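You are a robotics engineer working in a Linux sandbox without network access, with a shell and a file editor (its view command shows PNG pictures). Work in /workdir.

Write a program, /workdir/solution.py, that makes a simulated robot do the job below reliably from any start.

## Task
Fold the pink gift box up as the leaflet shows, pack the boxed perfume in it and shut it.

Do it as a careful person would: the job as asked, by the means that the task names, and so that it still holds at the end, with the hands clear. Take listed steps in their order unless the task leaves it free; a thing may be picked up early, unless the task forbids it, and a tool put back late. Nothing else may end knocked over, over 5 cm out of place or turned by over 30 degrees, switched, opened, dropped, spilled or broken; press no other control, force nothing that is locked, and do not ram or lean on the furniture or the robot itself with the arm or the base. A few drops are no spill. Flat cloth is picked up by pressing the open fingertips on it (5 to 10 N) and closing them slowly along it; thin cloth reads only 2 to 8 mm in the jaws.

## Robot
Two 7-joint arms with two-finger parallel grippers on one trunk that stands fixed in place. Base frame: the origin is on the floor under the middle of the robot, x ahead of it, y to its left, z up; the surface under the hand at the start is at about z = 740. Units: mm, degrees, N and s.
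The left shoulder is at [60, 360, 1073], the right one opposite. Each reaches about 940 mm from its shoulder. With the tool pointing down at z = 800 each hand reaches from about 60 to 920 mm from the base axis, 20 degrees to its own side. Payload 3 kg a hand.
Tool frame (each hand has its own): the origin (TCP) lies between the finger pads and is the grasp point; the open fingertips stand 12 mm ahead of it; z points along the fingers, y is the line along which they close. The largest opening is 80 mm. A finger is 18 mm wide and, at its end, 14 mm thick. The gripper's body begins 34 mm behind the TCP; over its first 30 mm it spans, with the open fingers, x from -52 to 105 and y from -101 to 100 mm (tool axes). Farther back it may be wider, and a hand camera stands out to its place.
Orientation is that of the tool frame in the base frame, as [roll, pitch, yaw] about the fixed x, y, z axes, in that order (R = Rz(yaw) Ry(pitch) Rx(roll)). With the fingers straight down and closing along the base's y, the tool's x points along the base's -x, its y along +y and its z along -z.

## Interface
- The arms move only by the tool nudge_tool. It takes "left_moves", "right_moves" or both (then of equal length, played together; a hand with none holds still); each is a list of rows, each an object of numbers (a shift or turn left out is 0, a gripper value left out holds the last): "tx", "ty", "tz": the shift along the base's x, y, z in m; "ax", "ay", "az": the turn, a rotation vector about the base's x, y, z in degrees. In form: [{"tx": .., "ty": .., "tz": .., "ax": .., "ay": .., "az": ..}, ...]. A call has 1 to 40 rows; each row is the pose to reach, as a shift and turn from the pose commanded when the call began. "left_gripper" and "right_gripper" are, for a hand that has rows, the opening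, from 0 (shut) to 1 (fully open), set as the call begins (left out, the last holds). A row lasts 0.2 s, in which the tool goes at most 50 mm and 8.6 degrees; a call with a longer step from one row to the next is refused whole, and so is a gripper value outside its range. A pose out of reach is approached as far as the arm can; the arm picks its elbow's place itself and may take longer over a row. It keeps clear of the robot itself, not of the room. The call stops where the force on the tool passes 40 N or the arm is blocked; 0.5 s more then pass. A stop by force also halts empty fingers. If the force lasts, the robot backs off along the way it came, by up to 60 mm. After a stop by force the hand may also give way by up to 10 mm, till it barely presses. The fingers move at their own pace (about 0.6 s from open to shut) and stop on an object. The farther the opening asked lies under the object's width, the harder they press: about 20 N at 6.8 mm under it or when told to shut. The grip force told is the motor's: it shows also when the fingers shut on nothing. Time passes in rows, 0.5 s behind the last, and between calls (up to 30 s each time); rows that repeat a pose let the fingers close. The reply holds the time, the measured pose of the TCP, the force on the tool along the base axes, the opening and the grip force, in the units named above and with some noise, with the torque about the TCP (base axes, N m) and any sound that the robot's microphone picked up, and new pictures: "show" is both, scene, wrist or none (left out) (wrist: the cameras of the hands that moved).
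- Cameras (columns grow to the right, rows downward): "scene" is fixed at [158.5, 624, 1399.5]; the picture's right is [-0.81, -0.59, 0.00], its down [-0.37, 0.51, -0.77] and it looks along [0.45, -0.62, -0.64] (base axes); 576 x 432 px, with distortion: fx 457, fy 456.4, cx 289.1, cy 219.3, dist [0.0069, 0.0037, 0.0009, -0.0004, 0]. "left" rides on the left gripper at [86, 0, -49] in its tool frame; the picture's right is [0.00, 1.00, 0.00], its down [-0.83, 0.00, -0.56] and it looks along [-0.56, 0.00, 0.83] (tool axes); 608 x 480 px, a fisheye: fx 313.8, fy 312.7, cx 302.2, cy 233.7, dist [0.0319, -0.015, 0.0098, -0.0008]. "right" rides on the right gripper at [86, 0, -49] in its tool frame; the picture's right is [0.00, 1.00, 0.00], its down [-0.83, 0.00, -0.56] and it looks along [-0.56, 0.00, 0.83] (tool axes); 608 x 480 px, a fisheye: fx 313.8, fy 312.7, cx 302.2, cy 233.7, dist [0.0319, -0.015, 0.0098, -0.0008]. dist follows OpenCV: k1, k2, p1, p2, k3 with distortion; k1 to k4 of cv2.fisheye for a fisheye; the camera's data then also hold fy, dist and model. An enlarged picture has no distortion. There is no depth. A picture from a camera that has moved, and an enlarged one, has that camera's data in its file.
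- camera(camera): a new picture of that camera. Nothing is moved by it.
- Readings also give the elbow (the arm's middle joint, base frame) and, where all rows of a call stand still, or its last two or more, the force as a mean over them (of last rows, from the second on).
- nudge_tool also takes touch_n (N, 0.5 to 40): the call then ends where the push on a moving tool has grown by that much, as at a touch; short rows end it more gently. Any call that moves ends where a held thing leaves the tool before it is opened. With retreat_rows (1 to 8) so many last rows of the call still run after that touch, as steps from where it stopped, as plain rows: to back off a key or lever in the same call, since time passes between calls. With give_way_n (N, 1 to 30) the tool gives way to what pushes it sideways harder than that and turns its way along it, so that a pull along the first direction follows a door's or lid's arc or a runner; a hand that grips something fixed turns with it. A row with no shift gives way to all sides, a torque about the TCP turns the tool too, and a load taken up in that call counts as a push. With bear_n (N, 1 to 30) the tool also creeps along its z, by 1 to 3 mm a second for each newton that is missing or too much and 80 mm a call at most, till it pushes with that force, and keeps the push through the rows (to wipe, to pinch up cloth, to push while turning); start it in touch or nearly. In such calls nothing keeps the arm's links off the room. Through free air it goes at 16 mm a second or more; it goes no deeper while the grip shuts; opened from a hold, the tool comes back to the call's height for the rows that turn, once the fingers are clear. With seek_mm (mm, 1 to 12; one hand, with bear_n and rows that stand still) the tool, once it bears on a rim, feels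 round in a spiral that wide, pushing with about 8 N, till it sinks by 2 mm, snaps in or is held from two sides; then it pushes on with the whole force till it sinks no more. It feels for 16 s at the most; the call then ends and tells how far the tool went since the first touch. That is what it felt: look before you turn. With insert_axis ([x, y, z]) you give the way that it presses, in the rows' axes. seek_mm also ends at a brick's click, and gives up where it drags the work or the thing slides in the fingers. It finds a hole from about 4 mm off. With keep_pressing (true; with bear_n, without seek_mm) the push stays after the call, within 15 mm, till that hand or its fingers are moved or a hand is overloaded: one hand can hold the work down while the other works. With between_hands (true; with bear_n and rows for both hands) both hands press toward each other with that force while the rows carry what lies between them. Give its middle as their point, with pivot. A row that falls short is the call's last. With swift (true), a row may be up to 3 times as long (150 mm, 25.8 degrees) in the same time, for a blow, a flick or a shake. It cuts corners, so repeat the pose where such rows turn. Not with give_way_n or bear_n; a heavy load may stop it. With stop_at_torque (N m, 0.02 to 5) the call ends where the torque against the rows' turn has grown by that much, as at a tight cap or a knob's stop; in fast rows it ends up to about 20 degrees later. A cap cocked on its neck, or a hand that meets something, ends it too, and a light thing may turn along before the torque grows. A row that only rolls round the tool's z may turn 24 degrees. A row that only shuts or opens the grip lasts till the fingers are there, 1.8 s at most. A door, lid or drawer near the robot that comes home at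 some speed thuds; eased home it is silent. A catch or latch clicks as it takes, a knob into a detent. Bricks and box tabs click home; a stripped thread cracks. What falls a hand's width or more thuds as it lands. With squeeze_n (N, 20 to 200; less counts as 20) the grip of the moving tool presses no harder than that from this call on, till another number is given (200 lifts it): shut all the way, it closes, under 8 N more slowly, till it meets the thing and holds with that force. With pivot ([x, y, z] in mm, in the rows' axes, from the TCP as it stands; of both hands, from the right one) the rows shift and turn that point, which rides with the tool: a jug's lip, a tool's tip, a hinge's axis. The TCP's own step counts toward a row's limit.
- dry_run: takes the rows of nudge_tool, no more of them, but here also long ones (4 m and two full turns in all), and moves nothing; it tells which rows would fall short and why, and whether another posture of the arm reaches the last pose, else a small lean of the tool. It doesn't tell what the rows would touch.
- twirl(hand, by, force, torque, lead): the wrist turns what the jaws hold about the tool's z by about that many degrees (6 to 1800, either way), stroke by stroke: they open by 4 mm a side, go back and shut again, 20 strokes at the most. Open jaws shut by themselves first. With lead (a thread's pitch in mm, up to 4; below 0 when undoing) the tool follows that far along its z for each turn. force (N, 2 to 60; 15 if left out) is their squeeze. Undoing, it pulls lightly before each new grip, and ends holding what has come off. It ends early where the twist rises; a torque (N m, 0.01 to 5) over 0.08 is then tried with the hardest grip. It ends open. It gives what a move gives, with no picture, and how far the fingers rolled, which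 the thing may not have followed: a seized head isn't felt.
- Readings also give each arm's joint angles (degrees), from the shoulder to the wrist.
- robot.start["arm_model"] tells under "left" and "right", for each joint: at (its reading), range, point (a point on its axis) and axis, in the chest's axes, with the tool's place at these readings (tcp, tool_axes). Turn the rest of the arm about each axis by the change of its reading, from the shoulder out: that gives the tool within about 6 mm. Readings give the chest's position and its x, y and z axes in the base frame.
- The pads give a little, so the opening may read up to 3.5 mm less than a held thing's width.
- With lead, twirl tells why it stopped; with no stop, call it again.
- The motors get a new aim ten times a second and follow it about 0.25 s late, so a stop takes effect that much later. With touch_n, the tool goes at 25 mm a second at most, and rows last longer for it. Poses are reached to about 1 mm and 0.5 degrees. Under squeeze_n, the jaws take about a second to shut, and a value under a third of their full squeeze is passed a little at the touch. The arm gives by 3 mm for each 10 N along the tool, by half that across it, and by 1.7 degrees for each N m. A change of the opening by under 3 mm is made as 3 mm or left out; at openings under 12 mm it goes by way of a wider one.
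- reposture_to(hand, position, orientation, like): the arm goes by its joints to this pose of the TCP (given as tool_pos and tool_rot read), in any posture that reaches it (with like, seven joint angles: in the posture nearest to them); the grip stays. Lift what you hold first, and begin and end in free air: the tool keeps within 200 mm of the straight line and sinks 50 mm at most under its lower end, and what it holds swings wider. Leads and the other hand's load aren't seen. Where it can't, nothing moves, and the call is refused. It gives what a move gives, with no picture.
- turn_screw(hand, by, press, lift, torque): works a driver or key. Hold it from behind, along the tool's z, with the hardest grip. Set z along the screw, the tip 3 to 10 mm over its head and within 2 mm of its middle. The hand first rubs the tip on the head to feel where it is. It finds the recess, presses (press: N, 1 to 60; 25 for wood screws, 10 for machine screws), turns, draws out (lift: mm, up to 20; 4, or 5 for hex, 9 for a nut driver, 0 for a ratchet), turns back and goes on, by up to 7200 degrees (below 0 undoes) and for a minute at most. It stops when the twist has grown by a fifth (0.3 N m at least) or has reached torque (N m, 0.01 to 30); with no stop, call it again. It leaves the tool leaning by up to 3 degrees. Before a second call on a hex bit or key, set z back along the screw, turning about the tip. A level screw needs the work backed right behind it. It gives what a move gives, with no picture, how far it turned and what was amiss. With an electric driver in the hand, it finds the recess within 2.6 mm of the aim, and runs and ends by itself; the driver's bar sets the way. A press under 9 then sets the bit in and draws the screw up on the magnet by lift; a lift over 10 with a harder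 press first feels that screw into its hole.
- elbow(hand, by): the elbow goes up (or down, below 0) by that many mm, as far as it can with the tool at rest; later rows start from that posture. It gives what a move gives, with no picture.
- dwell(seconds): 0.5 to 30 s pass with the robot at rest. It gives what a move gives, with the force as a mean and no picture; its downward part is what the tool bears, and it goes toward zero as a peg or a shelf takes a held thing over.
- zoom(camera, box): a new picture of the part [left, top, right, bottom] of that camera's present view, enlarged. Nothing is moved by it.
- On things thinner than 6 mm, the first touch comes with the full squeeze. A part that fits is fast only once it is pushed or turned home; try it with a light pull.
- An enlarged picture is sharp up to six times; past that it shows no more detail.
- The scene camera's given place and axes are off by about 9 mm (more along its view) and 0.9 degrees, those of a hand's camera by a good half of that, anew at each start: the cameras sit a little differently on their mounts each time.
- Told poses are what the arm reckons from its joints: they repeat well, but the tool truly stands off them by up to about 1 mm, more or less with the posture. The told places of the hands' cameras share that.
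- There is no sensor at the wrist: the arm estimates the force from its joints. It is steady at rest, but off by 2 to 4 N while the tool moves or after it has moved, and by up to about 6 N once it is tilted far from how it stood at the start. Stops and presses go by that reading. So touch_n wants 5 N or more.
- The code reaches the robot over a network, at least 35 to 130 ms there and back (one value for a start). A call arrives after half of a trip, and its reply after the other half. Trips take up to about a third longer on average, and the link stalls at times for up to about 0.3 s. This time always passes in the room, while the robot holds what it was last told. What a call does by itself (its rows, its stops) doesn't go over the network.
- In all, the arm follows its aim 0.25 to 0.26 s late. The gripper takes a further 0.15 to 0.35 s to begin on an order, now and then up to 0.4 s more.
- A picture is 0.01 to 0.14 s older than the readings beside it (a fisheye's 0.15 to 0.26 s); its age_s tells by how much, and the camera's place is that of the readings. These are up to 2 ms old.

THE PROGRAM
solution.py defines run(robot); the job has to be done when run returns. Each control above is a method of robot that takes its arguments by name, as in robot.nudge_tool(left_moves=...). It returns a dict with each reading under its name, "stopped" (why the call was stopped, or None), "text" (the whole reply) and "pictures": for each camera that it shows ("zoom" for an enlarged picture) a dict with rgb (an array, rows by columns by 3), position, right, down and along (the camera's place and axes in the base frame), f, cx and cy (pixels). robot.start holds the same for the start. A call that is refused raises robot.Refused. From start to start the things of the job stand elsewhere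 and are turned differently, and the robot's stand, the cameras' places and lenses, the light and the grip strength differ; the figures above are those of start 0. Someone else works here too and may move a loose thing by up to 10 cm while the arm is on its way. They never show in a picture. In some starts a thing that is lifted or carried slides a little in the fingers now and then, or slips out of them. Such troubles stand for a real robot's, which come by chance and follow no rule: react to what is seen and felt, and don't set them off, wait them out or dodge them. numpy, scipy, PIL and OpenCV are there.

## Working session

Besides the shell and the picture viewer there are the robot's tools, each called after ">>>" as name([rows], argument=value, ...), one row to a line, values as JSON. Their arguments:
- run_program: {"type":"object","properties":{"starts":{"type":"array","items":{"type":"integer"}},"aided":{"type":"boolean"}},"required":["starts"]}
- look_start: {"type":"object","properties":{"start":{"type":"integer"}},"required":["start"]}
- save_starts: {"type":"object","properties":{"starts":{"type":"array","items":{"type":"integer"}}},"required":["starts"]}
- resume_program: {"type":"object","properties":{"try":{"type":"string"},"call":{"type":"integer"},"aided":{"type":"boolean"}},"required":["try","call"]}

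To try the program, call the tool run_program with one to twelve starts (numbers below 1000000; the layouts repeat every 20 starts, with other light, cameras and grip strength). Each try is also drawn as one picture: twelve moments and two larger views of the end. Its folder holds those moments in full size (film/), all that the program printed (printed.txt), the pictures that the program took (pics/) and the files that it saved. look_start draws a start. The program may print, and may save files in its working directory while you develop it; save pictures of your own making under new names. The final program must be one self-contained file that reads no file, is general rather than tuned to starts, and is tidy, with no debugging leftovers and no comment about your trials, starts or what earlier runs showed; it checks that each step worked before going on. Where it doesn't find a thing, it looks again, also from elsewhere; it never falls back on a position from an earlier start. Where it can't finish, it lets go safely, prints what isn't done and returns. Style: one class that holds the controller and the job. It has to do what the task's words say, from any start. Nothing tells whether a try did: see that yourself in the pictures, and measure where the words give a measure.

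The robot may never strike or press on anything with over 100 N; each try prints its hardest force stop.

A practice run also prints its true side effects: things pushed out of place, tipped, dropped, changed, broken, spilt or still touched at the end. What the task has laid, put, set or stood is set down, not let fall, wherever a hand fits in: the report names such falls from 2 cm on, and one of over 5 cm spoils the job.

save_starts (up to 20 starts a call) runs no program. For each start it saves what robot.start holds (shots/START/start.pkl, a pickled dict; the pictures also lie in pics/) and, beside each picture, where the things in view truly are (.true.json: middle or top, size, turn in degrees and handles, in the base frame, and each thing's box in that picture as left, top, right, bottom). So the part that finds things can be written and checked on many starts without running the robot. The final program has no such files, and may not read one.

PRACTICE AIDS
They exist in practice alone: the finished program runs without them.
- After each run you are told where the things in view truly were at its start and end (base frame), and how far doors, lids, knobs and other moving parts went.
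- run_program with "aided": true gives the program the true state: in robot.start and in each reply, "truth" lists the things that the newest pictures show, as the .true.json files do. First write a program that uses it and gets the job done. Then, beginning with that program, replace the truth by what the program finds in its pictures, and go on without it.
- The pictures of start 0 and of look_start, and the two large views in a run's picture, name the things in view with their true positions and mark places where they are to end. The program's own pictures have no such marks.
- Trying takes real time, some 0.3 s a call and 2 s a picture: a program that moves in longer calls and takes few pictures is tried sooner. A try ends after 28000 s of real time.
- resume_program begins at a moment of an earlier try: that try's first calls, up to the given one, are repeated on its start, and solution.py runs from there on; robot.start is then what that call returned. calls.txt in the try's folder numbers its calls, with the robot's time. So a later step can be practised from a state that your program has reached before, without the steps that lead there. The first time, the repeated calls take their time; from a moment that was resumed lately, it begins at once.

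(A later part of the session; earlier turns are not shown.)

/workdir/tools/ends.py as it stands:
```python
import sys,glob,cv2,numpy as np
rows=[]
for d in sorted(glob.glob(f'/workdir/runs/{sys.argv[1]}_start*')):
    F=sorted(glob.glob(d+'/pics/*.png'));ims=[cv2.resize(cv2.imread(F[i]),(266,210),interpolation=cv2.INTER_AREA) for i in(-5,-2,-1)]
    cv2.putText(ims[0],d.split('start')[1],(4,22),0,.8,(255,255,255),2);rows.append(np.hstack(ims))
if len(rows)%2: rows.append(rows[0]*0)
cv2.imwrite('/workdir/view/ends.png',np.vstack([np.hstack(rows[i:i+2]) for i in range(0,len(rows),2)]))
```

View /workdir/view/ends.png

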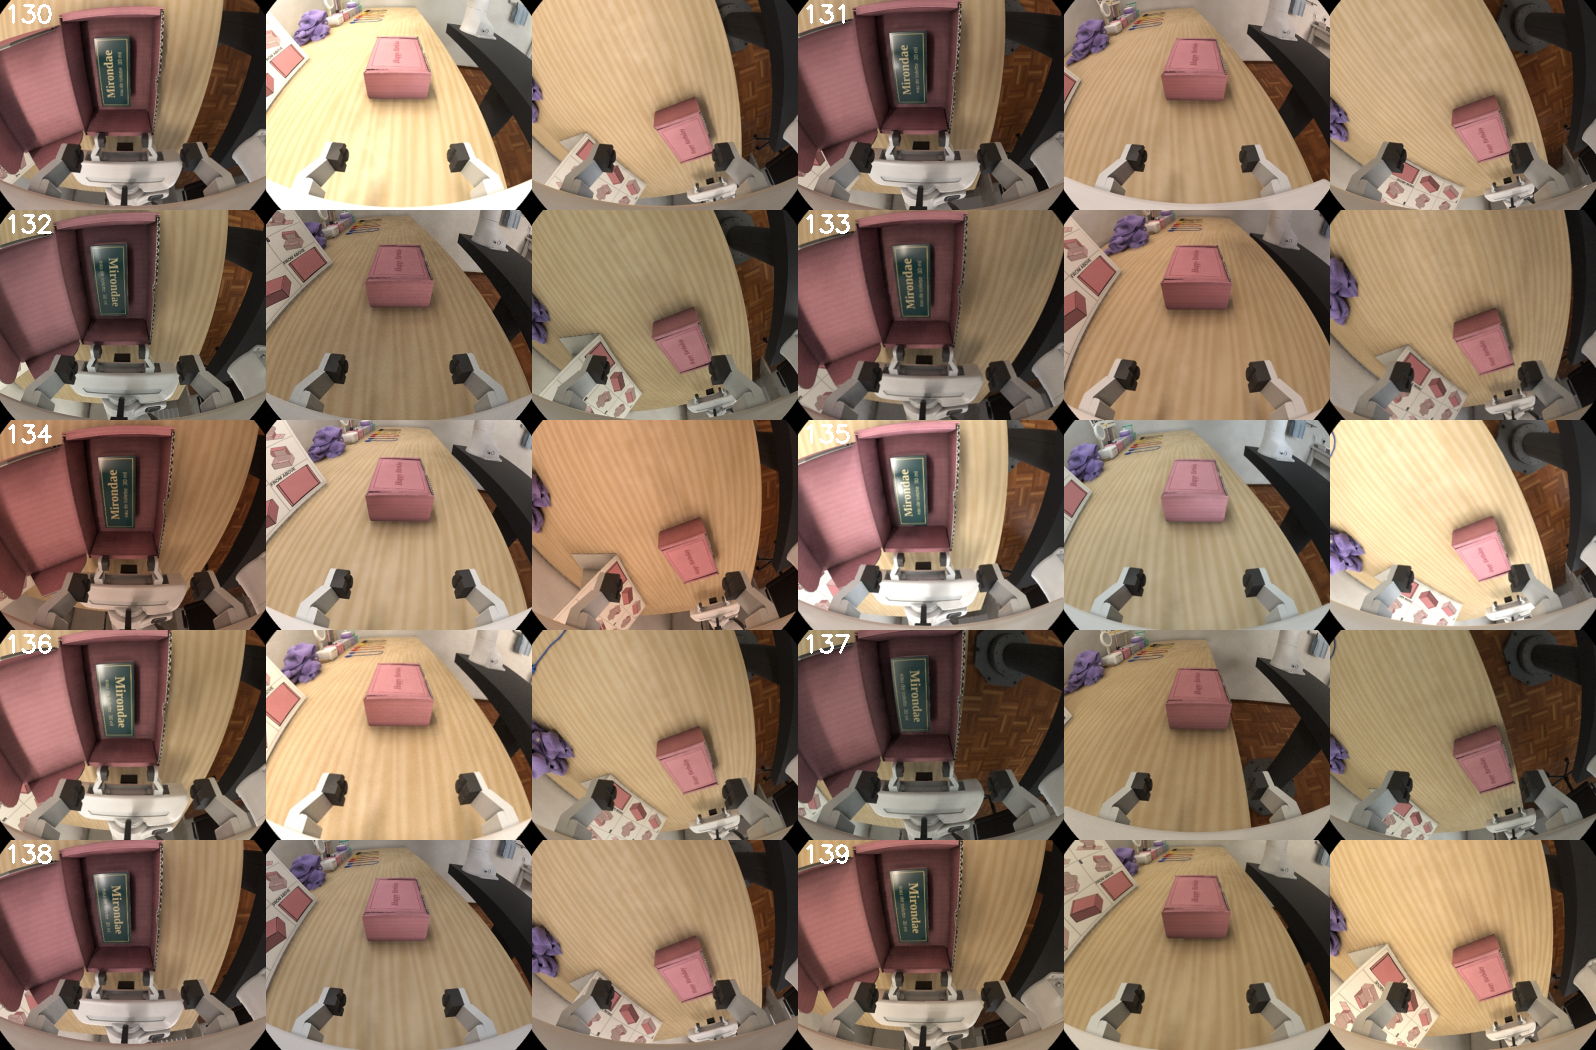

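>>> run_program(starts=[120,121,122,123,124,125,126,127,128,129])

```text
start 120: the program ran to its end; ended at 825 s after 465 calls; force stops 0; side effects: none; picture: runs/052_start120/film.png
truly, at the start (base frame, mm): pink gift box middle [532.0, 154.0, 741.0], turned -79.0 degrees; boxed perfume middle [581.0, -165.0, 756.0], turned 160.0 degrees; pink gift box inside top [536.0, 154.0, 743.0], turned -79.0 degrees; pink gift box left front ear middle [432.0, 245.0, 741.0], turned to -0.0 degrees (shut 90.0, open 0.0); pink gift box left outer wall middle [511.0, 269.0, 741.0], turned to -0.0 degrees (shut 90.0, open 0.0); pink gift box left wall top middle [505.0, 301.0, 741.0], turned to 0.0 degrees (shut 90.0, open 0.0); pink gift box left inner wall middle [499.0, 332.0, 741.0], turned to 0.0 degrees (shut 90.0, open 0.0); pink gift box front wall middle [451.0, 138.0, 741.0], turned to 0.0 degrees (shut 90.0, open 0.0); pink gift box left back ear middle [592.0, 275.0, 741.0], turned to 0.0 degrees (shut 90.0, open 0.0); pink gift box back wall middle [614.0, 169.0, 741.0], turned to -0.0 degrees (shut 90.0, open 0.0); pink gift box right inner wall middle [565.0, -25.0, 741.0], turned to 0.0 degrees (shut 90.0, open 0.0); pink gift box right front ear middle [472.0, 32.0, 741.0], turned to -0.0 degrees (shut 90.0, open 0.0); pink gift box left lid wing middle [676.0, 280.0, 741.0], turned to 0.0 degrees (shut 90.0, open 0.0); pink gift box right wall top middle [559.0, 6.0, 741.0], turned to 0.0 degrees (shut 90.0, open 0.0); pink gift box right outer wall middle [553.0, 38.0, 741.0], turned to -0.0 degrees (shut 90.0, open 0.0); pink gift box lid middle [694.0, 184.0, 741.0], turned to -0.0 degrees (shut 90.0, open 0.0)
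truly, at the end (base frame, mm): pink gift box middle [497.0, 67.0, 741.0], turned -91.0 degrees; pink gift box right wall top middle [496.0, -18.0, 800.0], turned to 87.4 degrees (shut 90.0, open 0.0); pink gift box left wall top middle [499.0, 152.0, 799.0], turned to 93.5 degrees (shut 90.0, open 0.0); pink gift box right outer wall middle [496.0, -22.0, 771.0], turned to 89.5 degrees (shut 90.0, open 0.0); pink gift box right lid wing middle [497.0, -10.0, 776.0], turned to 90.8 degrees (shut 90.0, open 0.0); pink gift box right inner wall middle [496.0, -15.0, 771.0], turned to 91.9 degrees (shut 90.0, open 0.0); pink gift box left outer wall middle [499.0, 155.0, 771.0], turned to 89.5 degrees (shut 90.0, open 0.0); pink gift box left inner wall middle [499.0, 148.0, 771.0], turned to 85.7 degrees (shut 90.0, open 0.0); pink gift box left lid wing middle [500.0, 142.0, 776.0], turned to 95.2 degrees (shut 90.0, open 0.0); pink gift box lid middle [498.0, 67.0, 797.0], turned to 91.5 degrees (shut 90.0, open 0.0); pink gift box front wall middle [443.0, 68.0, 770.0], turned to 89.4 degrees (shut 90.0, open 0.0); pink gift box tuck flap middle [446.0, 68.0, 769.0], turned to 88.1 degrees (shut 90.0, open 0.0); pink gift box back wall middle [551.0, 66.0, 771.0], turned to 91.0 degrees (shut 90.0, open 0.0); gift box leaflet middle [905.0, 214.0, 873.0], turned -71.0 degrees
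truly, parts that move: pink gift box left front ear turns from 90 (shut) to 0 (open) degrees: -0 at the start, -15.7 to 148.6 on the way, 89.5 at the end; pink gift box left outer wall turns from 90 (shut) to 0 (open) degrees: -0 at the start, -0.1 to 90.4 on the way, 89.5 at the end; pink gift box left wall top turns from 90 (shut) to 0 (open) degrees: 0 at the start, -0.2 to 98.8 on the way, 93.5 at the end; pink gift box left inner wall turns from 90 (shut) to 0 (open) degrees: 0 at the start, 0 to 102.1 on the way, 85.7 at the end; pink gift box front wall turns from 90 (shut) to 0 (open) degrees: 0 at the start, 0 to 143.7 on the way, 89.4 at the end; pink gift box left back ear turns from 90 (shut) to 0 (open) degrees: 0 at the start, -18 to 142.9 on the way, 89.5 at the end; pink gift box back wall turns from 90 (shut) to 0 (open) degrees: -0 at the start, -0.5 to 144.3 on the way, 91 at the end; pink gift box right inner wall turns from 90 (shut) to 0 (open) degrees: 0 at the start, 0 to 121.8 on the way, 91.9 at the end
The perfume is packed and the box is shut.

start 121: the program ran to its end; ended at 697 s after 390 calls; force stops 0; side effects: none; picture: runs/052_start121/film.png
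truly, at the start (base frame, mm): pink gift box middle [476.0, 267.0, 741.0], turned -88.0 degrees; boxed perfume middle [526.0, -37.0, 756.0], turned -68.0 degrees; pink gift box inside top [480.0, 267.0, 743.0], turned -88.0 degrees; pink gift box left wall top middle [471.0, 417.0, 741.0], turned to 0.0 degrees (shut 90.0, open 0.0); pink gift box left inner wall middle [470.0, 448.0, 741.0], turned to 0.0 degrees (shut 90.0, open 0.0); pink gift box left outer wall middle [472.0, 384.0, 741.0], turned to -0.0 degrees (shut 90.0, open 0.0); pink gift box left back ear middle [554.0, 378.0, 741.0], turned to 0.0 degrees (shut 90.0, open 0.0); pink gift box left front ear middle [391.0, 373.0, 741.0], turned to -0.0 degrees (shut 90.0, open 0.0); pink gift box left lid wing middle [638.0, 370.0, 741.0], turned to 0.0 degrees (shut 90.0, open 0.0); pink gift box back wall middle [559.0, 269.0, 741.0], turned to -0.0 degrees (shut 90.0, open 0.0); pink gift box right inner wall middle [481.0, 85.0, 741.0], turned to 0.0 degrees (shut 90.0, open 0.0); pink gift box front wall middle [393.0, 265.0, 741.0], turned to 0.0 degrees (shut 90.0, open 0.0); pink gift box lid middle [640.0, 272.0, 741.0], turned to -0.0 degrees (shut 90.0, open 0.0); pink gift box right back ear middle [560.0, 161.0, 741.0], turned to 0.0 degrees (shut 90.0, open 0.0); pink gift box right lid wing middle [643.0, 174.0, 741.0], turned to 0.0 degrees (shut 90.0, open 0.0); pink gift box right wall top middle [480.0, 117.0, 741.0], turned to 0.0 degrees (shut 90.0, open 0.0)
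truly, at the end (base frame, mm): pink gift box right wall top middle [490.0, -18.0, 800.0], turned to 86.9 degrees (shut 90.0, open 0.0); pink gift box left wall top middle [500.0, 152.0, 799.0], turned to 94.0 degrees (shut 90.0, open 0.0); pink gift box right outer wall middle [489.0, -22.0, 771.0], turned to 89.5 degrees (shut 90.0, open 0.0); pink gift box right lid wing middle [491.0, -9.0, 776.0], turned to 93.3 degrees (shut 90.0, open 0.0); pink gift box right inner wall middle [490.0, -14.0, 771.0], turned to 92.4 degrees (shut 90.0, open 0.0); pink gift box left outer wall middle [501.0, 155.0, 771.0], turned to 89.5 degrees (shut 90.0, open 0.0); pink gift box left inner wall middle [500.0, 148.0, 771.0], turned to 85.3 degrees (shut 90.0, open 0.0); pink gift box left lid wing middle [501.0, 142.0, 776.0], turned to 93.9 degrees (shut 90.0, open 0.0); pink gift box lid middle [495.0, 67.0, 797.0], turned to 91.5 degrees (shut 90.0, open 0.0); pink gift box front wall middle [441.0, 70.0, 770.0], turned to 89.4 degrees (shut 90.0, open 0.0); pink gift box tuck flap middle [444.0, 70.0, 769.0], turned to 88.1 degrees (shut 90.0, open 0.0); pink gift box back wall middle [548.0, 63.0, 771.0], turned to 91.0 degrees (shut 90.0, open 0.0); gift box leaflet middle [900.0, 245.0, 873.0], turned -96.0 degrees; blue lead middle [687.0, -390.0, 742.0]
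truly, parts that move: pink gift box left wall top turns from 90 (shut) to 0 (open) degrees: 0 at the start, -0.2 to 99 on the way, 94 at the end; pink gift box left inner wall turns from 90 (shut) to 0 (open) degrees: 0 at the start, 0 to 108.4 on the way, 85.3 at the end; pink gift box left outer wall turns from 90 (shut) to 0 (open) degrees: -0 at the start, -0.1 to 90.4 on the way, 89.5 at the end; pink gift box left back ear turns from 90 (shut) to 0 (open) degrees: 0 at the start, -16.8 to 145.2 on the way, 89.5 at the end; pink gift box left front ear turns from 90 (shut) to 0 (open) degrees: -0 at the start, -16.9 to 146.3 on the way, 89.5 at the end; pink gift box left lid wing turns from 90 (shut) to 0 (open) degrees: 0 at the start, 0 to 166 on the way, 93.9 at the end; pink gift box back wall turns from 90 (shut) to 0 (open) degrees: -0 at the start, -0.6 to 143.9 on the way, 91 at the end; pink gift box right inner wall turns from 90 (shut) to 0 (open) degrees: 0 at the start, 0 to 118.4 on the way, 92.4 at the end
The perfume is packed and the box is shut.

start 122: the program ran to its end; ended at 698 s after 402 calls; force stops 1, the hardest at 40 N; side effects: none; picture: runs/052_start122/film.png
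truly, at the start (base frame, mm): pink gift box middle [396.0, 90.0, 741.0], turned -118.0 degrees; boxed perfume middle [387.0, -275.0, 756.0], turned 97.0 degrees; pink gift box inside top [399.0, 88.0, 743.0], turned -118.0 degrees; pink gift box left inner wall middle [480.0, 251.0, 741.0], turned to 0.0 degrees (shut 90.0, open 0.0); pink gift box left wall top middle [465.0, 222.0, 741.0], turned to 0.0 degrees (shut 90.0, open 0.0); pink gift box left outer wall middle [450.0, 194.0, 741.0], turned to -0.0 degrees (shut 90.0, open 0.0); pink gift box left back ear middle [518.0, 148.0, 741.0], turned to 0.0 degrees (shut 90.0, open 0.0); pink gift box right lid wing middle [496.0, -74.0, 741.0], turned to 0.0 degrees (shut 90.0, open 0.0); pink gift box left lid wing middle [587.0, 100.0, 741.0], turned to 0.0 degrees (shut 90.0, open 0.0); pink gift box left front ear middle [374.0, 224.0, 741.0], turned to -0.0 degrees (shut 90.0, open 0.0); pink gift box right back ear middle [418.0, -45.0, 741.0], turned to 0.0 degrees (shut 90.0, open 0.0); pink gift box back wall middle [469.0, 51.0, 741.0], turned to -0.0 degrees (shut 90.0, open 0.0); pink gift box tuck flap middle [610.0, -23.0, 741.0], turned to -0.0 degrees (shut 90.0, open 0.0); pink gift box lid middle [541.0, 13.0, 741.0], turned to -0.0 degrees (shut 90.0, open 0.0); pink gift box front wall middle [322.0, 128.0, 741.0], turned to 0.0 degrees (shut 90.0, open 0.0); pink gift box right inner wall middle [312.0, -71.0, 741.0], turned to 0.0 degrees (shut 90.0, open 0.0)
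truly, at the end (base frame, mm): pink gift box right wall top middle [485.0, -8.0, 800.0], turned to 87.3 degrees (shut 90.0, open 0.0); pink gift box left wall top middle [491.0, 162.0, 799.0], turned to 93.9 degrees (shut 90.0, open 0.0); pink gift box right outer wall middle [485.0, -12.0, 771.0], turned to 89.5 degrees (shut 90.0, open 0.0); pink gift box right lid wing middle [486.0, 0.0, 776.0], turned to 90.1 degrees (shut 90.0, open 0.0); pink gift box right inner wall middle [485.0, -5.0, 771.0], turned to 92.0 degrees (shut 90.0, open 0.0); pink gift box left outer wall middle [491.0, 165.0, 771.0], turned to 89.5 degrees (shut 90.0, open 0.0); pink gift box left inner wall middle [491.0, 158.0, 771.0], turned to 85.3 degrees (shut 90.0, open 0.0); pink gift box left lid wing middle [492.0, 152.0, 776.0], turned to 94.7 degrees (shut 90.0, open 0.0); pink gift box lid middle [489.0, 77.0, 797.0], turned to 91.5 degrees (shut 90.0, open 0.0); pink gift box front wall middle [434.0, 79.0, 770.0], turned to 89.3 degrees (shut 90.0, open 0.0); pink gift box tuck flap middle [437.0, 78.0, 769.0], turned to 88.1 degrees (shut 90.0, open 0.0); pink gift box back wall middle [542.0, 75.0, 771.0], turned to 91.0 degrees (shut 90.0, open 0.0); gift box leaflet middle [822.0, 90.0, 873.0], turned -85.0 degrees
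truly, parts that move: pink gift box left inner wall turns from 90 (shut) to 0 (open) degrees: 0 at the start, 0 to 107 on the way, 85.3 at the end; pink gift box left wall top turns from 90 (shut) to 0 (open) degrees: 0 at the start, -0.2 to 99.2 on the way, 93.9 at the end; pink gift box left outer wall turns from 90 (shut) to 0 (open) degrees: -0 at the start, -0 to 90.4 on the way, 89.5 at the end; pink gift box left back ear turns from 90 (shut) to 0 (open) degrees: 0 at the start, -17.8 to 143.1 on the way, 89.5 at the end; pink gift box right lid wing turns from 90 (shut) to 0 (open) degrees: 0 at the start, 0 to 154.5 on the way, 90.1 at the end; pink gift box left lid wing turns from 90 (shut) to 0 (open) degrees: 0 at the start, 0 to 162.7 on the way, 94.7 at the end; pink gift box left front ear turns from 90 (shut) to 0 (open) degrees: -0 at the start, -16.9 to 146 on the way, 89.5 at the end; pink gift box right back ear turns from 90 (shut) to 0 (open) degrees: 0 at the start, -17.8 to 141.2 on the way, 89.5 at the end
The perfume is packed and the box is shut.

start 123: the program ran to its end; ended at 718 s after 403 calls; force stops 0; side effects: none; picture: runs/052_start123/film.png
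truly, at the start (base frame, mm): pink gift box middle [447.0, 87.0, 741.0], turned -55.0 degrees; boxed perfume middle [438.0, -158.0, 756.0], turned 4.0 degrees; pink gift box inside top [450.0, 89.0, 743.0], turned -55.0 degrees; pink gift box left lid wing middle [525.0, 262.0, 741.0], turned to 0.0 degrees (shut 90.0, open 0.0); pink gift box right inner wall middle [552.0, -61.0, 741.0], turned to 0.0 degrees (shut 90.0, open 0.0); pink gift box tuck flap middle [645.0, 227.0, 741.0], turned to -0.0 degrees (shut 90.0, open 0.0); pink gift box lid middle [581.0, 182.0, 741.0], turned to -0.0 degrees (shut 90.0, open 0.0); pink gift box right wall top middle [533.0, -36.0, 741.0], turned to 0.0 degrees (shut 90.0, open 0.0); pink gift box left back ear middle [451.0, 223.0, 741.0], turned to 0.0 degrees (shut 90.0, open 0.0); pink gift box right outer wall middle [515.0, -9.0, 741.0], turned to -0.0 degrees (shut 90.0, open 0.0); pink gift box back wall middle [515.0, 135.0, 741.0], turned to -0.0 degrees (shut 90.0, open 0.0); pink gift box right back ear middle [576.0, 45.0, 741.0], turned to 0.0 degrees (shut 90.0, open 0.0); purple pyjama top middle [896.0, -282.0, 784.0], its own corners (two of the hem, then the upper outer ends) [[990.0, -272.0, 743.0], [886.0, -302.0, 742.0], [974.0, -152.0, 752.0], [966.0, -341.0, 741.0]], the middle of its top edge [786.0, -253.0, 744.0], 12% lying open; pink gift box right lid wing middle [638.0, 102.0, 741.0], turned to 0.0 degrees (shut 90.0, open 0.0); pink gift box right front ear middle [443.0, -49.0, 741.0], turned to -0.0 degrees (shut 90.0, open 0.0); gift box leaflet middle [822.0, 93.0, 873.0], turned -90.0 degrees
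truly, at the end (base frame, mm): pink gift box right wall top middle [501.0, -9.0, 800.0], turned to 88.4 degrees (shut 90.0, open 0.0); pink gift box left wall top middle [499.0, 161.0, 799.0], turned to 93.3 degrees (shut 90.0, open 0.0); pink gift box right outer wall middle [501.0, -12.0, 771.0], turned to 89.5 degrees (shut 90.0, open 0.0); pink gift box right lid wing middle [502.0, 0.0, 776.0], turned to 93.4 degrees (shut 90.0, open 0.0); pink gift box right inner wall middle [501.0, -5.0, 771.0], turned to 90.9 degrees (shut 90.0, open 0.0); pink gift box left outer wall middle [499.0, 165.0, 771.0], turned to 89.5 degrees (shut 90.0, open 0.0); pink gift box left inner wall middle [499.0, 158.0, 771.0], turned to 86.0 degrees (shut 90.0, open 0.0); pink gift box left lid wing middle [500.0, 151.0, 776.0], turned to 95.1 degrees (shut 90.0, open 0.0); pink gift box lid middle [500.0, 76.0, 797.0], turned to 91.5 degrees (shut 90.0, open 0.0); pink gift box front wall middle [445.0, 76.0, 770.0], turned to 89.4 degrees (shut 90.0, open 0.0); pink gift box tuck flap middle [448.0, 76.0, 769.0], turned to 88.1 degrees (shut 90.0, open 0.0); pink gift box back wall middle [553.0, 77.0, 771.0], turned to 91.0 degrees (shut 90.0, open 0.0); gift box leaflet middle [822.0, 93.0, 873.0], turned -90.0 degrees
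truly, parts that move: pink gift box left lid wing turns from 90 (shut) to 0 (open) degrees: 0 at the start, -0.1 to 163.8 on the way, 95.1 at the end; pink gift box right inner wall turns from 90 (shut) to 0 (open) degrees: 0 at the start, 0 to 118.2 on the way, 90.9 at the end; pink gift box tuck flap turns from 90 (shut) to 0 (open) degrees: -0 at the start, -5.3 to 127.1 on the way, 88.1 at the end; pink gift box lid turns from 90 (shut) to 0 (open) degrees: -0 at the start, -93.2 to 91.5 on the way, 91.5 at the end; pink gift box right wall top turns from 90 (shut) to 0 (open) degrees: 0 at the start, -0.2 to 89.9 on the way, 88.4 at the end; pink gift box left back ear turns from 90 (shut) to 0 (open) degrees: 0 at the start, -19.6 to 142 on the way, 89.5 at the end; pink gift box right outer wall turns from 90 (shut) to 0 (open) degrees: -0 at the start, -0.4 to 90.4 on the way, 89.5 at the end; pink gift box back wall turns from 90 (shut) to 0 (open) degrees: -0 at the start, -0.7 to 145 on the way, 91 at the end
The perfume is packed and the box is shut.

start 124: the program ran to its end; ended at 728 s after 396 calls; force stops 0; side effects: none; picture: runs/052_start124/film.png
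truly, at the start (base frame, mm): pink gift box middle [485.0, 164.0, 741.0], turned -67.0 degrees; boxed perfume middle [530.0, -226.0, 756.0], turned -30.0 degrees; pink gift box inside top [488.0, 166.0, 743.0], turned -67.0 degrees; pink gift box left lid wing middle [597.0, 319.0, 741.0], turned to 0.0 degrees (shut 90.0, open 0.0); pink gift box left back ear middle [517.0, 296.0, 741.0], turned to 0.0 degrees (shut 90.0, open 0.0); pink gift box lid middle [636.0, 229.0, 741.0], turned to -0.0 degrees (shut 90.0, open 0.0); pink gift box tuck flap middle [707.0, 260.0, 741.0], turned to -0.0 degrees (shut 90.0, open 0.0); pink gift box back wall middle [561.0, 197.0, 741.0], turned to -0.0 degrees (shut 90.0, open 0.0); pink gift box left outer wall middle [438.0, 272.0, 741.0], turned to -0.0 degrees (shut 90.0, open 0.0); pink gift box left wall top middle [425.0, 302.0, 741.0], turned to 0.0 degrees (shut 90.0, open 0.0); pink gift box left inner wall middle [413.0, 331.0, 741.0], turned to 0.0 degrees (shut 90.0, open 0.0); pink gift box right lid wing middle [675.0, 139.0, 741.0], turned to 0.0 degrees (shut 90.0, open 0.0); pink gift box right back ear middle [603.0, 97.0, 741.0], turned to 0.0 degrees (shut 90.0, open 0.0); pink gift box left front ear middle [367.0, 232.0, 741.0], turned to -0.0 degrees (shut 90.0, open 0.0); pink gift box right inner wall middle [556.0, -3.0, 741.0], turned to 0.0 degrees (shut 90.0, open 0.0); pink gift box front wall middle [409.0, 131.0, 741.0], turned to 0.0 degrees (shut 90.0, open 0.0)
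truly, at the end (base frame, mm): pink gift box right wall top middle [491.0, -11.0, 800.0], turned to 87.8 degrees (shut 90.0, open 0.0); pink gift box left wall top middle [502.0, 159.0, 799.0], turned to 94.8 degrees (shut 90.0, open 0.0); pink gift box right outer wall middle [491.0, -15.0, 771.0], turned to 89.5 degrees (shut 90.0, open 0.0); pink gift box right lid wing middle [493.0, -3.0, 776.0], turned to 91.3 degrees (shut 90.0, open 0.0); pink gift box right inner wall middle [491.0, -8.0, 771.0], turned to 91.4 degrees (shut 90.0, open 0.0); pink gift box left outer wall middle [502.0, 162.0, 771.0], turned to 89.6 degrees (shut 90.0, open 0.0); pink gift box left inner wall middle [502.0, 155.0, 770.0], turned to 84.6 degrees (shut 90.0, open 0.0); pink gift box left lid wing middle [502.0, 149.0, 776.0], turned to 94.6 degrees (shut 90.0, open 0.0); pink gift box lid middle [497.0, 74.0, 797.0], turned to 91.5 degrees (shut 90.0, open 0.0); pink gift box front wall middle [442.0, 77.0, 770.0], turned to 89.4 degrees (shut 90.0, open 0.0); pink gift box tuck flap middle [445.0, 77.0, 769.0], turned to 88.0 degrees (shut 90.0, open 0.0); pink gift box back wall middle [550.0, 70.0, 771.0], turned to 91.0 degrees (shut 90.0, open 0.0); gift box leaflet middle [913.0, 178.0, 873.0], turned -87.0 degrees
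truly, parts that move: pink gift box left lid wing turns from 90 (shut) to 0 (open) degrees: 0 at the start, 0 to 165.6 on the way, 94.6 at the end; pink gift box left back ear turns from 90 (shut) to 0 (open) degrees: 0 at the start, -17.8 to 141.7 on the way, 89.5 at the end; pink gift box lid turns from 90 (shut) to 0 (open) degrees: -0 at the start, -93.1 to 91.5 on the way, 91.5 at the end; pink gift box tuck flap turns from 90 (shut) to 0 (open) degrees: -0 at the start, -5.6 to 127.1 on the way, 88 at the end; pink gift box back wall turns from 90 (shut) to 0 (open) degrees: -0 at the start, -0.8 to 144.3 on the way, 91 at the end; pink gift box left outer wall turns from 90 (shut) to 0 (open) degrees: -0 at the start, -0 to 90.4 on the way, 89.6 at the end; pink gift box left wall top turns from 90 (shut) to 0 (open) degrees: 0 at the start, -0.2 to 99.1 on the way, 94.8 at the end; pink gift box left inner wall turns from 90 (shut) to 0 (open) degrees: 0 at the start, 0 to 102.2 on the way, 84.6 at the end
The perfume is packed and the box is shut.

start 125: the program ran to its end; ended at 684 s after 394 calls; force stops 1, the hardest at 52 N; side effects: none; picture: runs/052_start125/film.png
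truly, at the start (base frame, mm): pink gift box middle [534.0, 7.0, 741.0], turned -116.0 degrees; boxed perfume middle [543.0, -266.0, 756.0], turned -115.0 degrees; pink gift box inside top [537.0, 5.0, 743.0], turned -116.0 degrees; pink gift box left inner wall middle [612.0, 171.0, 741.0], turned to 0.0 degrees (shut 90.0, open 0.0); pink gift box left wall top middle [598.0, 142.0, 741.0], turned to 0.0 degrees (shut 90.0, open 0.0); pink gift box left outer wall middle [584.0, 113.0, 741.0], turned to -0.0 degrees (shut 90.0, open 0.0); pink gift box left front ear middle [507.0, 140.0, 741.0], turned to -0.0 degrees (shut 90.0, open 0.0); pink gift box left back ear middle [654.0, 70.0, 741.0], turned to 0.0 degrees (shut 90.0, open 0.0); pink gift box front wall middle [459.0, 43.0, 741.0], turned to 0.0 degrees (shut 90.0, open 0.0); pink gift box right lid wing middle [640.0, -153.0, 741.0], turned to 0.0 degrees (shut 90.0, open 0.0); pink gift box left lid wing middle [725.0, 25.0, 741.0], turned to 0.0 degrees (shut 90.0, open 0.0); pink gift box back wall middle [609.0, -29.0, 741.0], turned to -0.0 degrees (shut 90.0, open 0.0); pink gift box right back ear middle [560.0, -126.0, 741.0], turned to 0.0 degrees (shut 90.0, open 0.0); blue lead middle [661.0, -560.0, 742.0]; pink gift box right inner wall middle [455.0, -157.0, 741.0], turned to 0.0 degrees (shut 90.0, open 0.0); pink gift box right wall top middle [469.0, -128.0, 741.0], turned to 0.0 degrees (shut 90.0, open 0.0)
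truly, at the end (base frame, mm): pink gift box middle [500.0, 74.0, 741.0], turned -94.0 degrees; pink gift box right wall top middle [495.0, -11.0, 800.0], turned to 87.8 degrees (shut 90.0, open 0.0); pink gift box left wall top middle [505.0, 159.0, 799.0], turned to 93.0 degrees (shut 90.0, open 0.0); pink gift box right outer wall middle [494.0, -14.0, 771.0], turned to 89.5 degrees (shut 90.0, open 0.0); pink gift box right lid wing middle [496.0, -2.0, 776.0], turned to 91.9 degrees (shut 90.0, open 0.0); pink gift box right inner wall middle [495.0, -7.0, 771.0], turned to 91.5 degrees (shut 90.0, open 0.0); pink gift box left outer wall middle [506.0, 163.0, 771.0], turned to 89.5 degrees (shut 90.0, open 0.0); pink gift box left inner wall middle [505.0, 156.0, 771.0], turned to 86.3 degrees (shut 90.0, open 0.0); pink gift box left lid wing middle [506.0, 150.0, 776.0], turned to 93.7 degrees (shut 90.0, open 0.0); pink gift box lid middle [501.0, 74.0, 797.0], turned to 91.5 degrees (shut 90.0, open 0.0); pink gift box front wall middle [446.0, 78.0, 770.0], turned to 89.4 degrees (shut 90.0, open 0.0); pink gift box tuck flap middle [449.0, 78.0, 769.0], turned to 88.0 degrees (shut 90.0, open 0.0); pink gift box back wall middle [553.0, 71.0, 771.0], turned to 91.0 degrees (shut 90.0, open 0.0)
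truly, parts that move: pink gift box left inner wall turns from 90 (shut) to 0 (open) degrees: 0 at the start, 0 to 108.6 on the way, 86.3 at the end; pink gift box left wall top turns from 90 (shut) to 0 (open) degrees: 0 at the start, -0.2 to 99.1 on the way, 93 at the end; pink gift box left outer wall turns from 90 (shut) to 0 (open) degrees: -0 at the start, -0.1 to 90.4 on the way, 89.5 at the end; pink gift box left front ear turns from 90 (shut) to 0 (open) degrees: -0 at the start, -14.2 to 144.7 on the way, 89.5 at the end; pink gift box left back ear turns from 90 (shut) to 0 (open) degrees: 0 at the start, -19.6 to 144.2 on the way, 89.5 at the end; pink gift box front wall turns from 90 (shut) to 0 (open) degrees: 0 at the start, 0 to 143.2 on the way, 89.4 at the end; pink gift box right lid wing turns from 90 (shut) to 0 (open) degrees: 0 at the start, -0.2 to 158.3 on the way, 91.9 at the end; pink gift box left lid wing turns from 90 (shut) to 0 (open) degrees: 0 at the start, 0 to 161.8 on the way, 93.7 at the end
The perfume is packed and the box is shut.

start 126: the program ran to its end; ended at 703 s after 385 calls; force stops 0; side effects: none; picture: runs/052_start126/film.png
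truly, at the start (base frame, mm): pink gift box middle [367.0, 229.0, 741.0], turned -74.0 degrees; boxed perfume middle [421.0, -158.0, 756.0], turned -41.0 degrees; pink gift box inside top [371.0, 230.0, 743.0], turned -74.0 degrees; pink gift box left lid wing middle [499.0, 368.0, 741.0], turned to 0.0 degrees (shut 90.0, open 0.0); pink gift box left back ear middle [416.0, 356.0, 741.0], turned to 0.0 degrees (shut 90.0, open 0.0); pink gift box lid middle [526.0, 274.0, 741.0], turned to -0.0 degrees (shut 90.0, open 0.0); pink gift box left wall top middle [326.0, 373.0, 741.0], turned to 0.0 degrees (shut 90.0, open 0.0); pink gift box left inner wall middle [318.0, 403.0, 741.0], turned to 0.0 degrees (shut 90.0, open 0.0); pink gift box tuck flap middle [600.0, 295.0, 741.0], turned to -0.0 degrees (shut 90.0, open 0.0); pink gift box left outer wall middle [335.0, 342.0, 741.0], turned to -0.0 degrees (shut 90.0, open 0.0); pink gift box back wall middle [447.0, 252.0, 741.0], turned to -0.0 degrees (shut 90.0, open 0.0); pink gift box right inner wall middle [417.0, 54.0, 741.0], turned to 0.0 degrees (shut 90.0, open 0.0); pink gift box right wall top middle [409.0, 85.0, 741.0], turned to 0.0 degrees (shut 90.0, open 0.0); pink gift box right back ear middle [476.0, 147.0, 741.0], turned to 0.0 degrees (shut 90.0, open 0.0); pink gift box right lid wing middle [553.0, 180.0, 741.0], turned to 0.0 degrees (shut 90.0, open 0.0); pink gift box right outer wall middle [400.0, 116.0, 741.0], turned to -0.0 degrees (shut 90.0, open 0.0)
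truly, at the end (base frame, mm): pink gift box right wall top middle [452.0, -3.0, 800.0], turned to 87.3 degrees (shut 90.0, open 0.0); pink gift box left wall top middle [459.0, 167.0, 799.0], turned to 94.9 degrees (shut 90.0, open 0.0); pink gift box right outer wall middle [452.0, -6.0, 771.0], turned to 89.5 degrees (shut 90.0, open 0.0); pink gift box right lid wing middle [453.0, 6.0, 776.0], turned to 92.2 degrees (shut 90.0, open 0.0); pink gift box right inner wall middle [452.0, 1.0, 771.0], turned to 92.0 degrees (shut 90.0, open 0.0); pink gift box left outer wall middle [459.0, 170.0, 771.0], turned to 89.5 degrees (shut 90.0, open 0.0); pink gift box left inner wall middle [459.0, 163.0, 770.0], turned to 84.3 degrees (shut 90.0, open 0.0); pink gift box left lid wing middle [459.0, 157.0, 776.0], turned to 95.6 degrees (shut 90.0, open 0.0); pink gift box lid middle [456.0, 82.0, 797.0], turned to 91.5 degrees (shut 90.0, open 0.0); pink gift box front wall middle [401.0, 84.0, 770.0], turned to 89.4 degrees (shut 90.0, open 0.0); pink gift box tuck flap middle [404.0, 84.0, 769.0], turned to 88.0 degrees (shut 90.0, open 0.0); pink gift box back wall middle [509.0, 80.0, 771.0], turned to 91.0 degrees (shut 90.0, open 0.0); gift box leaflet middle [781.0, 205.0, 873.0], turned -93.0 degrees
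truly, parts that move: pink gift box left lid wing turns from 90 (shut) to 0 (open) degrees: 0 at the start, -0.3 to 168.7 on the way, 95.6 at the end; pink gift box left back ear turns from 90 (shut) to 0 (open) degrees: 0 at the start, -19.9 to 144.7 on the way, 89.5 at the end; pink gift box lid turns from 90 (shut) to 0 (open) degrees: -0 at the start, -92.1 to 91.5 on the way, 91.5 at the end; pink gift box left wall top turns from 90 (shut) to 0 (open) degrees: 0 at the start, -0.2 to 99.3 on the way, 94.9 at the end; pink gift box left inner wall turns from 90 (shut) to 0 (open) degrees: 0 at the start, 0 to 106.9 on the way, 84.3 at the end; pink gift box tuck flap turns from 90 (shut) to 0 (open) degrees: -0 at the start, -5.3 to 126.2 on the way, 88 at the end; pink gift box left outer wall turns from 90 (shut) to 0 (open) degrees: -0 at the start, -0.1 to 90.4 on the way, 89.5 at the end; pink gift box back wall turns from 90 (shut) to 0 (open) degrees: -0 at the start, -0.5 to 145.1 on the way, 91 at the end
The perfume is packed and the box is shut.

start 127: the program ran to its end; ended at 701 s after 405 calls; force stops 0; side effects: none; picture: runs/052_start127/film.png
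truly, at the start (base frame, mm): pink gift box middle [431.0, 168.0, 741.0], turned -133.0 degrees; boxed perfume middle [458.0, -166.0, 756.0], turned -88.0 degrees; pink gift box inside top [434.0, 165.0, 743.0], turned -133.0 degrees; pink gift box right lid wing middle [483.0, -17.0, 741.0], turned to 0.0 degrees (shut 90.0, open 0.0); pink gift box tuck flap middle [607.0, 1.0, 741.0], turned to -0.0 degrees (shut 90.0, open 0.0); pink gift box left front ear middle [446.0, 303.0, 741.0], turned to -0.0 degrees (shut 90.0, open 0.0); pink gift box left outer wall middle [512.0, 253.0, 741.0], turned to -0.0 degrees (shut 90.0, open 0.0); pink gift box left wall top middle [534.0, 277.0, 741.0], turned to 0.0 degrees (shut 90.0, open 0.0); pink gift box front wall middle [371.0, 224.0, 741.0], turned to 0.0 degrees (shut 90.0, open 0.0); pink gift box left inner wall middle [556.0, 300.0, 741.0], turned to 0.0 degrees (shut 90.0, open 0.0); pink gift box lid middle [550.0, 55.0, 741.0], turned to -0.0 degrees (shut 90.0, open 0.0); pink gift box left back ear middle [565.0, 191.0, 741.0], turned to 0.0 degrees (shut 90.0, open 0.0); pink gift box right back ear middle [416.0, 33.0, 741.0], turned to 0.0 degrees (shut 90.0, open 0.0); pink gift box back wall middle [491.0, 110.0, 741.0], turned to -0.0 degrees (shut 90.0, open 0.0); pink gift box right front ear middle [297.0, 145.0, 741.0], turned to -0.0 degrees (shut 90.0, open 0.0); pink gift box right outer wall middle [350.0, 82.0, 741.0], turned to -0.0 degrees (shut 90.0, open 0.0)
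truly, at the end (base frame, mm): pink gift box right wall top middle [493.0, -15.0, 800.0], turned to 88.5 degrees (shut 90.0, open 0.0); pink gift box left wall top middle [502.0, 155.0, 799.0], turned to 94.8 degrees (shut 90.0, open 0.0); pink gift box right outer wall middle [493.0, -18.0, 771.0], turned to 89.5 degrees (shut 90.0, open 0.0); pink gift box right lid wing middle [494.0, -7.0, 776.0], turned to 90.9 degrees (shut 90.0, open 0.0); pink gift box right inner wall middle [493.0, -11.0, 771.0], turned to 90.8 degrees (shut 90.0, open 0.0); pink gift box left outer wall middle [502.0, 158.0, 771.0], turned to 89.6 degrees (shut 90.0, open 0.0); pink gift box left inner wall middle [502.0, 151.0, 770.0], turned to 84.8 degrees (shut 90.0, open 0.0); pink gift box left lid wing middle [502.0, 146.0, 776.0], turned to 93.3 degrees (shut 90.0, open 0.0); pink gift box lid middle [498.0, 70.0, 797.0], turned to 91.5 degrees (shut 90.0, open 0.0); pink gift box front wall middle [443.0, 73.0, 770.0], turned to 89.4 degrees (shut 90.0, open 0.0); pink gift box tuck flap middle [446.0, 73.0, 769.0], turned to 88.0 degrees (shut 90.0, open 0.0); pink gift box back wall middle [551.0, 67.0, 771.0], turned to 91.0 degrees (shut 90.0, open 0.0); gift box leaflet middle [880.0, 244.0, 873.0], turned -85.0 degrees; blue lead middle [559.0, -467.0, 742.0]; blue plug middle [667.0, -444.0, 745.0], turned -96.0 degrees
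truly, parts that move: pink gift box right lid wing turns from 90 (shut) to 0 (open) degrees: 0 at the start, 0 to 158.6 on the way, 90.9 at the end; pink gift box tuck flap turns from 90 (shut) to 0 (open) degrees: -0 at the start, -6.3 to 125.8 on the way, 88 at the end; pink gift box left front ear turns from 90 (shut) to 0 (open) degrees: -0 at the start, -16.1 to 144 on the way, 89.5 at the end; pink gift box left outer wall turns from 90 (shut) to 0 (open) degrees: -0 at the start, -0.1 to 90.4 on the way, 89.6 at the end; pink gift box left wall top turns from 90 (shut) to 0 (open) degrees: 0 at the start, -0.2 to 99.1 on the way, 94.8 at the end; pink gift box front wall turns from 90 (shut) to 0 (open) degrees: 0 at the start, 0 to 143.8 on the way, 89.4 at the end; pink gift box left inner wall turns from 90 (shut) to 0 (open) degrees: 0 at the start, 0 to 99.6 on the way, 84.8 at the end; pink gift box lid turns from 90 (shut) to 0 (open) degrees: -0 at the start, -91 to 91.5 on the way, 91.5 at the end
The perfume is packed and the box is shut.

start 128: the program ran to its end; ended at 732 s after 398 calls; force stops 0; side effects: none; picture: runs/052_start128/film.png
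truly, at the start (base frame, mm): pink gift box middle [446.0, 101.0, 741.0], turned -72.0 degrees; boxed perfume middle [531.0, -172.0, 756.0], turned 156.0 degrees; pink gift box inside top [449.0, 103.0, 743.0], turned -72.0 degrees; pink gift box left back ear middle [489.0, 230.0, 741.0], turned to 0.0 degrees (shut 90.0, open 0.0); pink gift box left outer wall middle [409.0, 213.0, 741.0], turned to -0.0 degrees (shut 90.0, open 0.0); pink gift box left wall top middle [399.0, 244.0, 741.0], turned to 0.0 degrees (shut 90.0, open 0.0); pink gift box left inner wall middle [389.0, 274.0, 741.0], turned to 0.0 degrees (shut 90.0, open 0.0); pink gift box left lid wing middle [572.0, 246.0, 741.0], turned to 0.0 degrees (shut 90.0, open 0.0); pink gift box back wall middle [525.0, 127.0, 741.0], turned to -0.0 degrees (shut 90.0, open 0.0); pink gift box left front ear middle [334.0, 179.0, 741.0], turned to -0.0 degrees (shut 90.0, open 0.0); pink gift box lid middle [602.0, 153.0, 741.0], turned to -0.0 degrees (shut 90.0, open 0.0); pink gift box right inner wall middle [502.0, -71.0, 741.0], turned to 0.0 degrees (shut 90.0, open 0.0); pink gift box front wall middle [367.0, 75.0, 741.0], turned to 0.0 degrees (shut 90.0, open 0.0); pink gift box right wall top middle [493.0, -41.0, 741.0], turned to 0.0 degrees (shut 90.0, open 0.0); pink gift box tuck flap middle [676.0, 177.0, 741.0], turned to -0.0 degrees (shut 90.0, open 0.0); pink gift box right back ear middle [557.0, 24.0, 741.0], turned to 0.0 degrees (shut 90.0, open 0.0)
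truly, at the end (base frame, mm): pink gift box right wall top middle [503.0, -15.0, 800.0], turned to 87.5 degrees (shut 90.0, open 0.0); pink gift box left wall top middle [504.0, 155.0, 800.0], turned to 88.5 degrees (shut 90.0, open 0.0); pink gift box right outer wall middle [503.0, -18.0, 771.0], turned to 89.5 degrees (shut 90.0, open 0.0); pink gift box right lid wing middle [504.0, -6.0, 776.0], turned to 93.3 degrees (shut 90.0, open 0.0); pink gift box right inner wall middle [503.0, -11.0, 771.0], turned to 91.8 degrees (shut 90.0, open 0.0); pink gift box left outer wall middle [504.0, 159.0, 771.0], turned to 89.5 degrees (shut 90.0, open 0.0); pink gift box left inner wall middle [504.0, 152.0, 771.0], turned to 90.7 degrees (shut 90.0, open 0.0); pink gift box left lid wing middle [505.0, 146.0, 776.0], turned to 93.6 degrees (shut 90.0, open 0.0); pink gift box lid middle [504.0, 70.0, 797.0], turned to 91.5 degrees (shut 90.0, open 0.0); pink gift box front wall middle [449.0, 71.0, 770.0], turned to 89.4 degrees (shut 90.0, open 0.0); pink gift box tuck flap middle [452.0, 71.0, 769.0], turned to 88.0 degrees (shut 90.0, open 0.0); pink gift box back wall middle [557.0, 70.0, 771.0], turned to 91.0 degrees (shut 90.0, open 0.0); gift box leaflet middle [836.0, 229.0, 873.0], turned -87.0 degrees; blue lead middle [669.0, -446.0, 742.0]
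truly, parts that move: pink gift box left back ear turns from 90 (shut) to 0 (open) degrees: 0 at the start, -17.3 to 141.8 on the way, 89.5 at the end; pink gift box left outer wall turns from 90 (shut) to 0 (open) degrees: -0 at the start, -0 to 90.4 on the way, 89.5 at the end; pink gift box left wall top turns from 90 (shut) to 0 (open) degrees: 0 at the start, -0.2 to 98.6 on the way, 88.5 at the end; pink gift box left inner wall turns from 90 (shut) to 0 (open) degrees: 0 at the start, 0 to 109.1 on the way, 90.7 at the end; pink gift box left lid wing turns from 90 (shut) to 0 (open) degrees: 0 at the start, 0 to 164 on the way, 93.6 at the end; pink gift box back wall turns from 90 (shut) to 0 (open) degrees: -0 at the start, -0.6 to 144.1 on the way, 91 at the end; pink gift box left front ear turns from 90 (shut) to 0 (open) degrees: -0 at the start, -13.5 to 145.7 on the way, 89.5 at the end; pink gift box lid turns from 90 (shut) to 0 (open) degrees: -0 at the start, -91.5 to 91.5 on the way, 91.5 at the end
The perfume is packed and the box is shut.

start 129: the program ran to its end; ended at 669 s after 380 calls; force stops 0; side effects: none; picture: runs/052_start129/film.png
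truly, at the start (base frame, mm): pink gift box middle [587.0, 192.0, 741.0], turned -88.0 degrees; boxed perfume middle [520.0, -167.0, 756.0], turned 61.0 degrees; pink gift box inside top [591.0, 192.0, 743.0], turned -88.0 degrees; pink gift box right inner wall middle [595.0, 11.0, 741.0], turned to 0.0 degrees (shut 90.0, open 0.0); pink gift box right front ear middle [510.0, 80.0, 741.0], turned to -0.0 degrees (shut 90.0, open 0.0); pink gift box right wall top middle [594.0, 42.0, 741.0], turned to 0.0 degrees (shut 90.0, open 0.0); pink gift box right outer wall middle [592.0, 75.0, 741.0], turned to -0.0 degrees (shut 90.0, open 0.0); pink gift box left front ear middle [501.0, 297.0, 741.0], turned to -0.0 degrees (shut 90.0, open 0.0); pink gift box front wall middle [505.0, 189.0, 741.0], turned to 0.0 degrees (shut 90.0, open 0.0); pink gift box right back ear middle [673.0, 87.0, 741.0], turned to 0.0 degrees (shut 90.0, open 0.0); pink gift box left outer wall middle [582.0, 309.0, 741.0], turned to -0.0 degrees (shut 90.0, open 0.0); pink gift box left wall top middle [581.0, 342.0, 741.0], turned to 0.0 degrees (shut 90.0, open 0.0); pink gift box left inner wall middle [579.0, 374.0, 741.0], turned to 0.0 degrees (shut 90.0, open 0.0); pink gift box left back ear middle [664.0, 304.0, 741.0], turned to 0.0 degrees (shut 90.0, open 0.0); pink gift box back wall middle [670.0, 196.0, 741.0], turned to -0.0 degrees (shut 90.0, open 0.0); pink gift box right lid wing middle [756.0, 101.0, 741.0], turned to 0.0 degrees (shut 90.0, open 0.0)
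truly, at the end (base frame, mm): pink gift box right wall top middle [490.0, -23.0, 800.0], turned to 88.1 degrees (shut 90.0, open 0.0); pink gift box left wall top middle [500.0, 147.0, 799.0], turned to 94.3 degrees (shut 90.0, open 0.0); pink gift box right outer wall middle [490.0, -26.0, 771.0], turned to 89.5 degrees (shut 90.0, open 0.0); pink gift box right lid wing middle [491.0, -14.0, 776.0], turned to 91.1 degrees (shut 90.0, open 0.0); pink gift box right inner wall middle [490.0, -19.0, 771.0], turned to 91.2 degrees (shut 90.0, open 0.0); pink gift box left outer wall middle [500.0, 151.0, 771.0], turned to 89.5 degrees (shut 90.0, open 0.0); pink gift box left inner wall middle [499.0, 144.0, 771.0], turned to 85.0 degrees (shut 90.0, open 0.0); pink gift box left lid wing middle [500.0, 138.0, 776.0], turned to 94.3 degrees (shut 90.0, open 0.0); pink gift box lid middle [495.0, 62.0, 797.0], turned to 91.5 degrees (shut 90.0, open 0.0); pink gift box front wall middle [441.0, 65.0, 770.0], turned to 89.4 degrees (shut 90.0, open 0.0); pink gift box tuck flap middle [444.0, 65.0, 769.0], turned to 88.0 degrees (shut 90.0, open 0.0); pink gift box back wall middle [548.0, 59.0, 771.0], turned to 91.0 degrees (shut 90.0, open 0.0)
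truly, parts that move: pink gift box right inner wall turns from 90 (shut) to 0 (open) degrees: 0 at the start, 0 to 118.3 on the way, 91.2 at the end; pink gift box right front ear turns from 90 (shut) to 0 (open) degrees: -0 at the start, -14.7 to 146.6 on the way, 89.5 at the end; pink gift box right wall top turns from 90 (shut) to 0 (open) degrees: 0 at the start, -0.2 to 89.4 on the way, 88.1 at the end; pink gift box right outer wall turns from 90 (shut) to 0 (open) degrees: -0 at the start, -0.4 to 90.5 on the way, 89.5 at the end; pink gift box left front ear turns from 90 (shut) to 0 (open) degrees: -0 at the start, -14.7 to 146.6 on the way, 89.5 at the end; pink gift box front wall turns from 90 (shut) to 0 (open) degrees: 0 at the start, 0 to 143.5 on the way, 89.4 at the end; pink gift box right back ear turns from 90 (shut) to 0 (open) degrees: 0 at the start, -18.9 to 142.9 on the way, 89.5 at the end; pink gift box left outer wall turns from 90 (shut) to 0 (open) degrees: -0 at the start, -0 to 90.4 on the way, 89.5 at the end
The perfume is packed and the box is shut.
```

```bash
cd /workdir && for d in runs/052_*; do echo "$d: $(cat $d/printed.txt | tr '\n' '|') pics=$(ls $d/pics/*.png | wc -l)"; done; python3 tools/ends.py 052; cmp solution.py old/final_051.py && echo same
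```

```text
runs/052_start120: The perfume is packed and the box is shut.| pics=60
runs/052_start121: The perfume is packed and the box is shut.| pics=57
runs/052_start122: The perfume is packed and the box is shut.| pics=59
runs/052_start123: The perfume is packed and the box is shut.| pics=61
runs/052_start124: The perfume is packed and the box is shut.| pics=57
runs/052_start125: The perfume is packed and the box is shut.| pics=57
runs/052_start126: The perfume is packed and the box is shut.| pics=57
runs/052_start127: The perfume is packed and the box is shut.| pics=62
runs/052_start128: The perfume is packed and the box is shut.| pics=57
runs/052_start129: The perfume is packed and the box is shut.| pics=55
same
```

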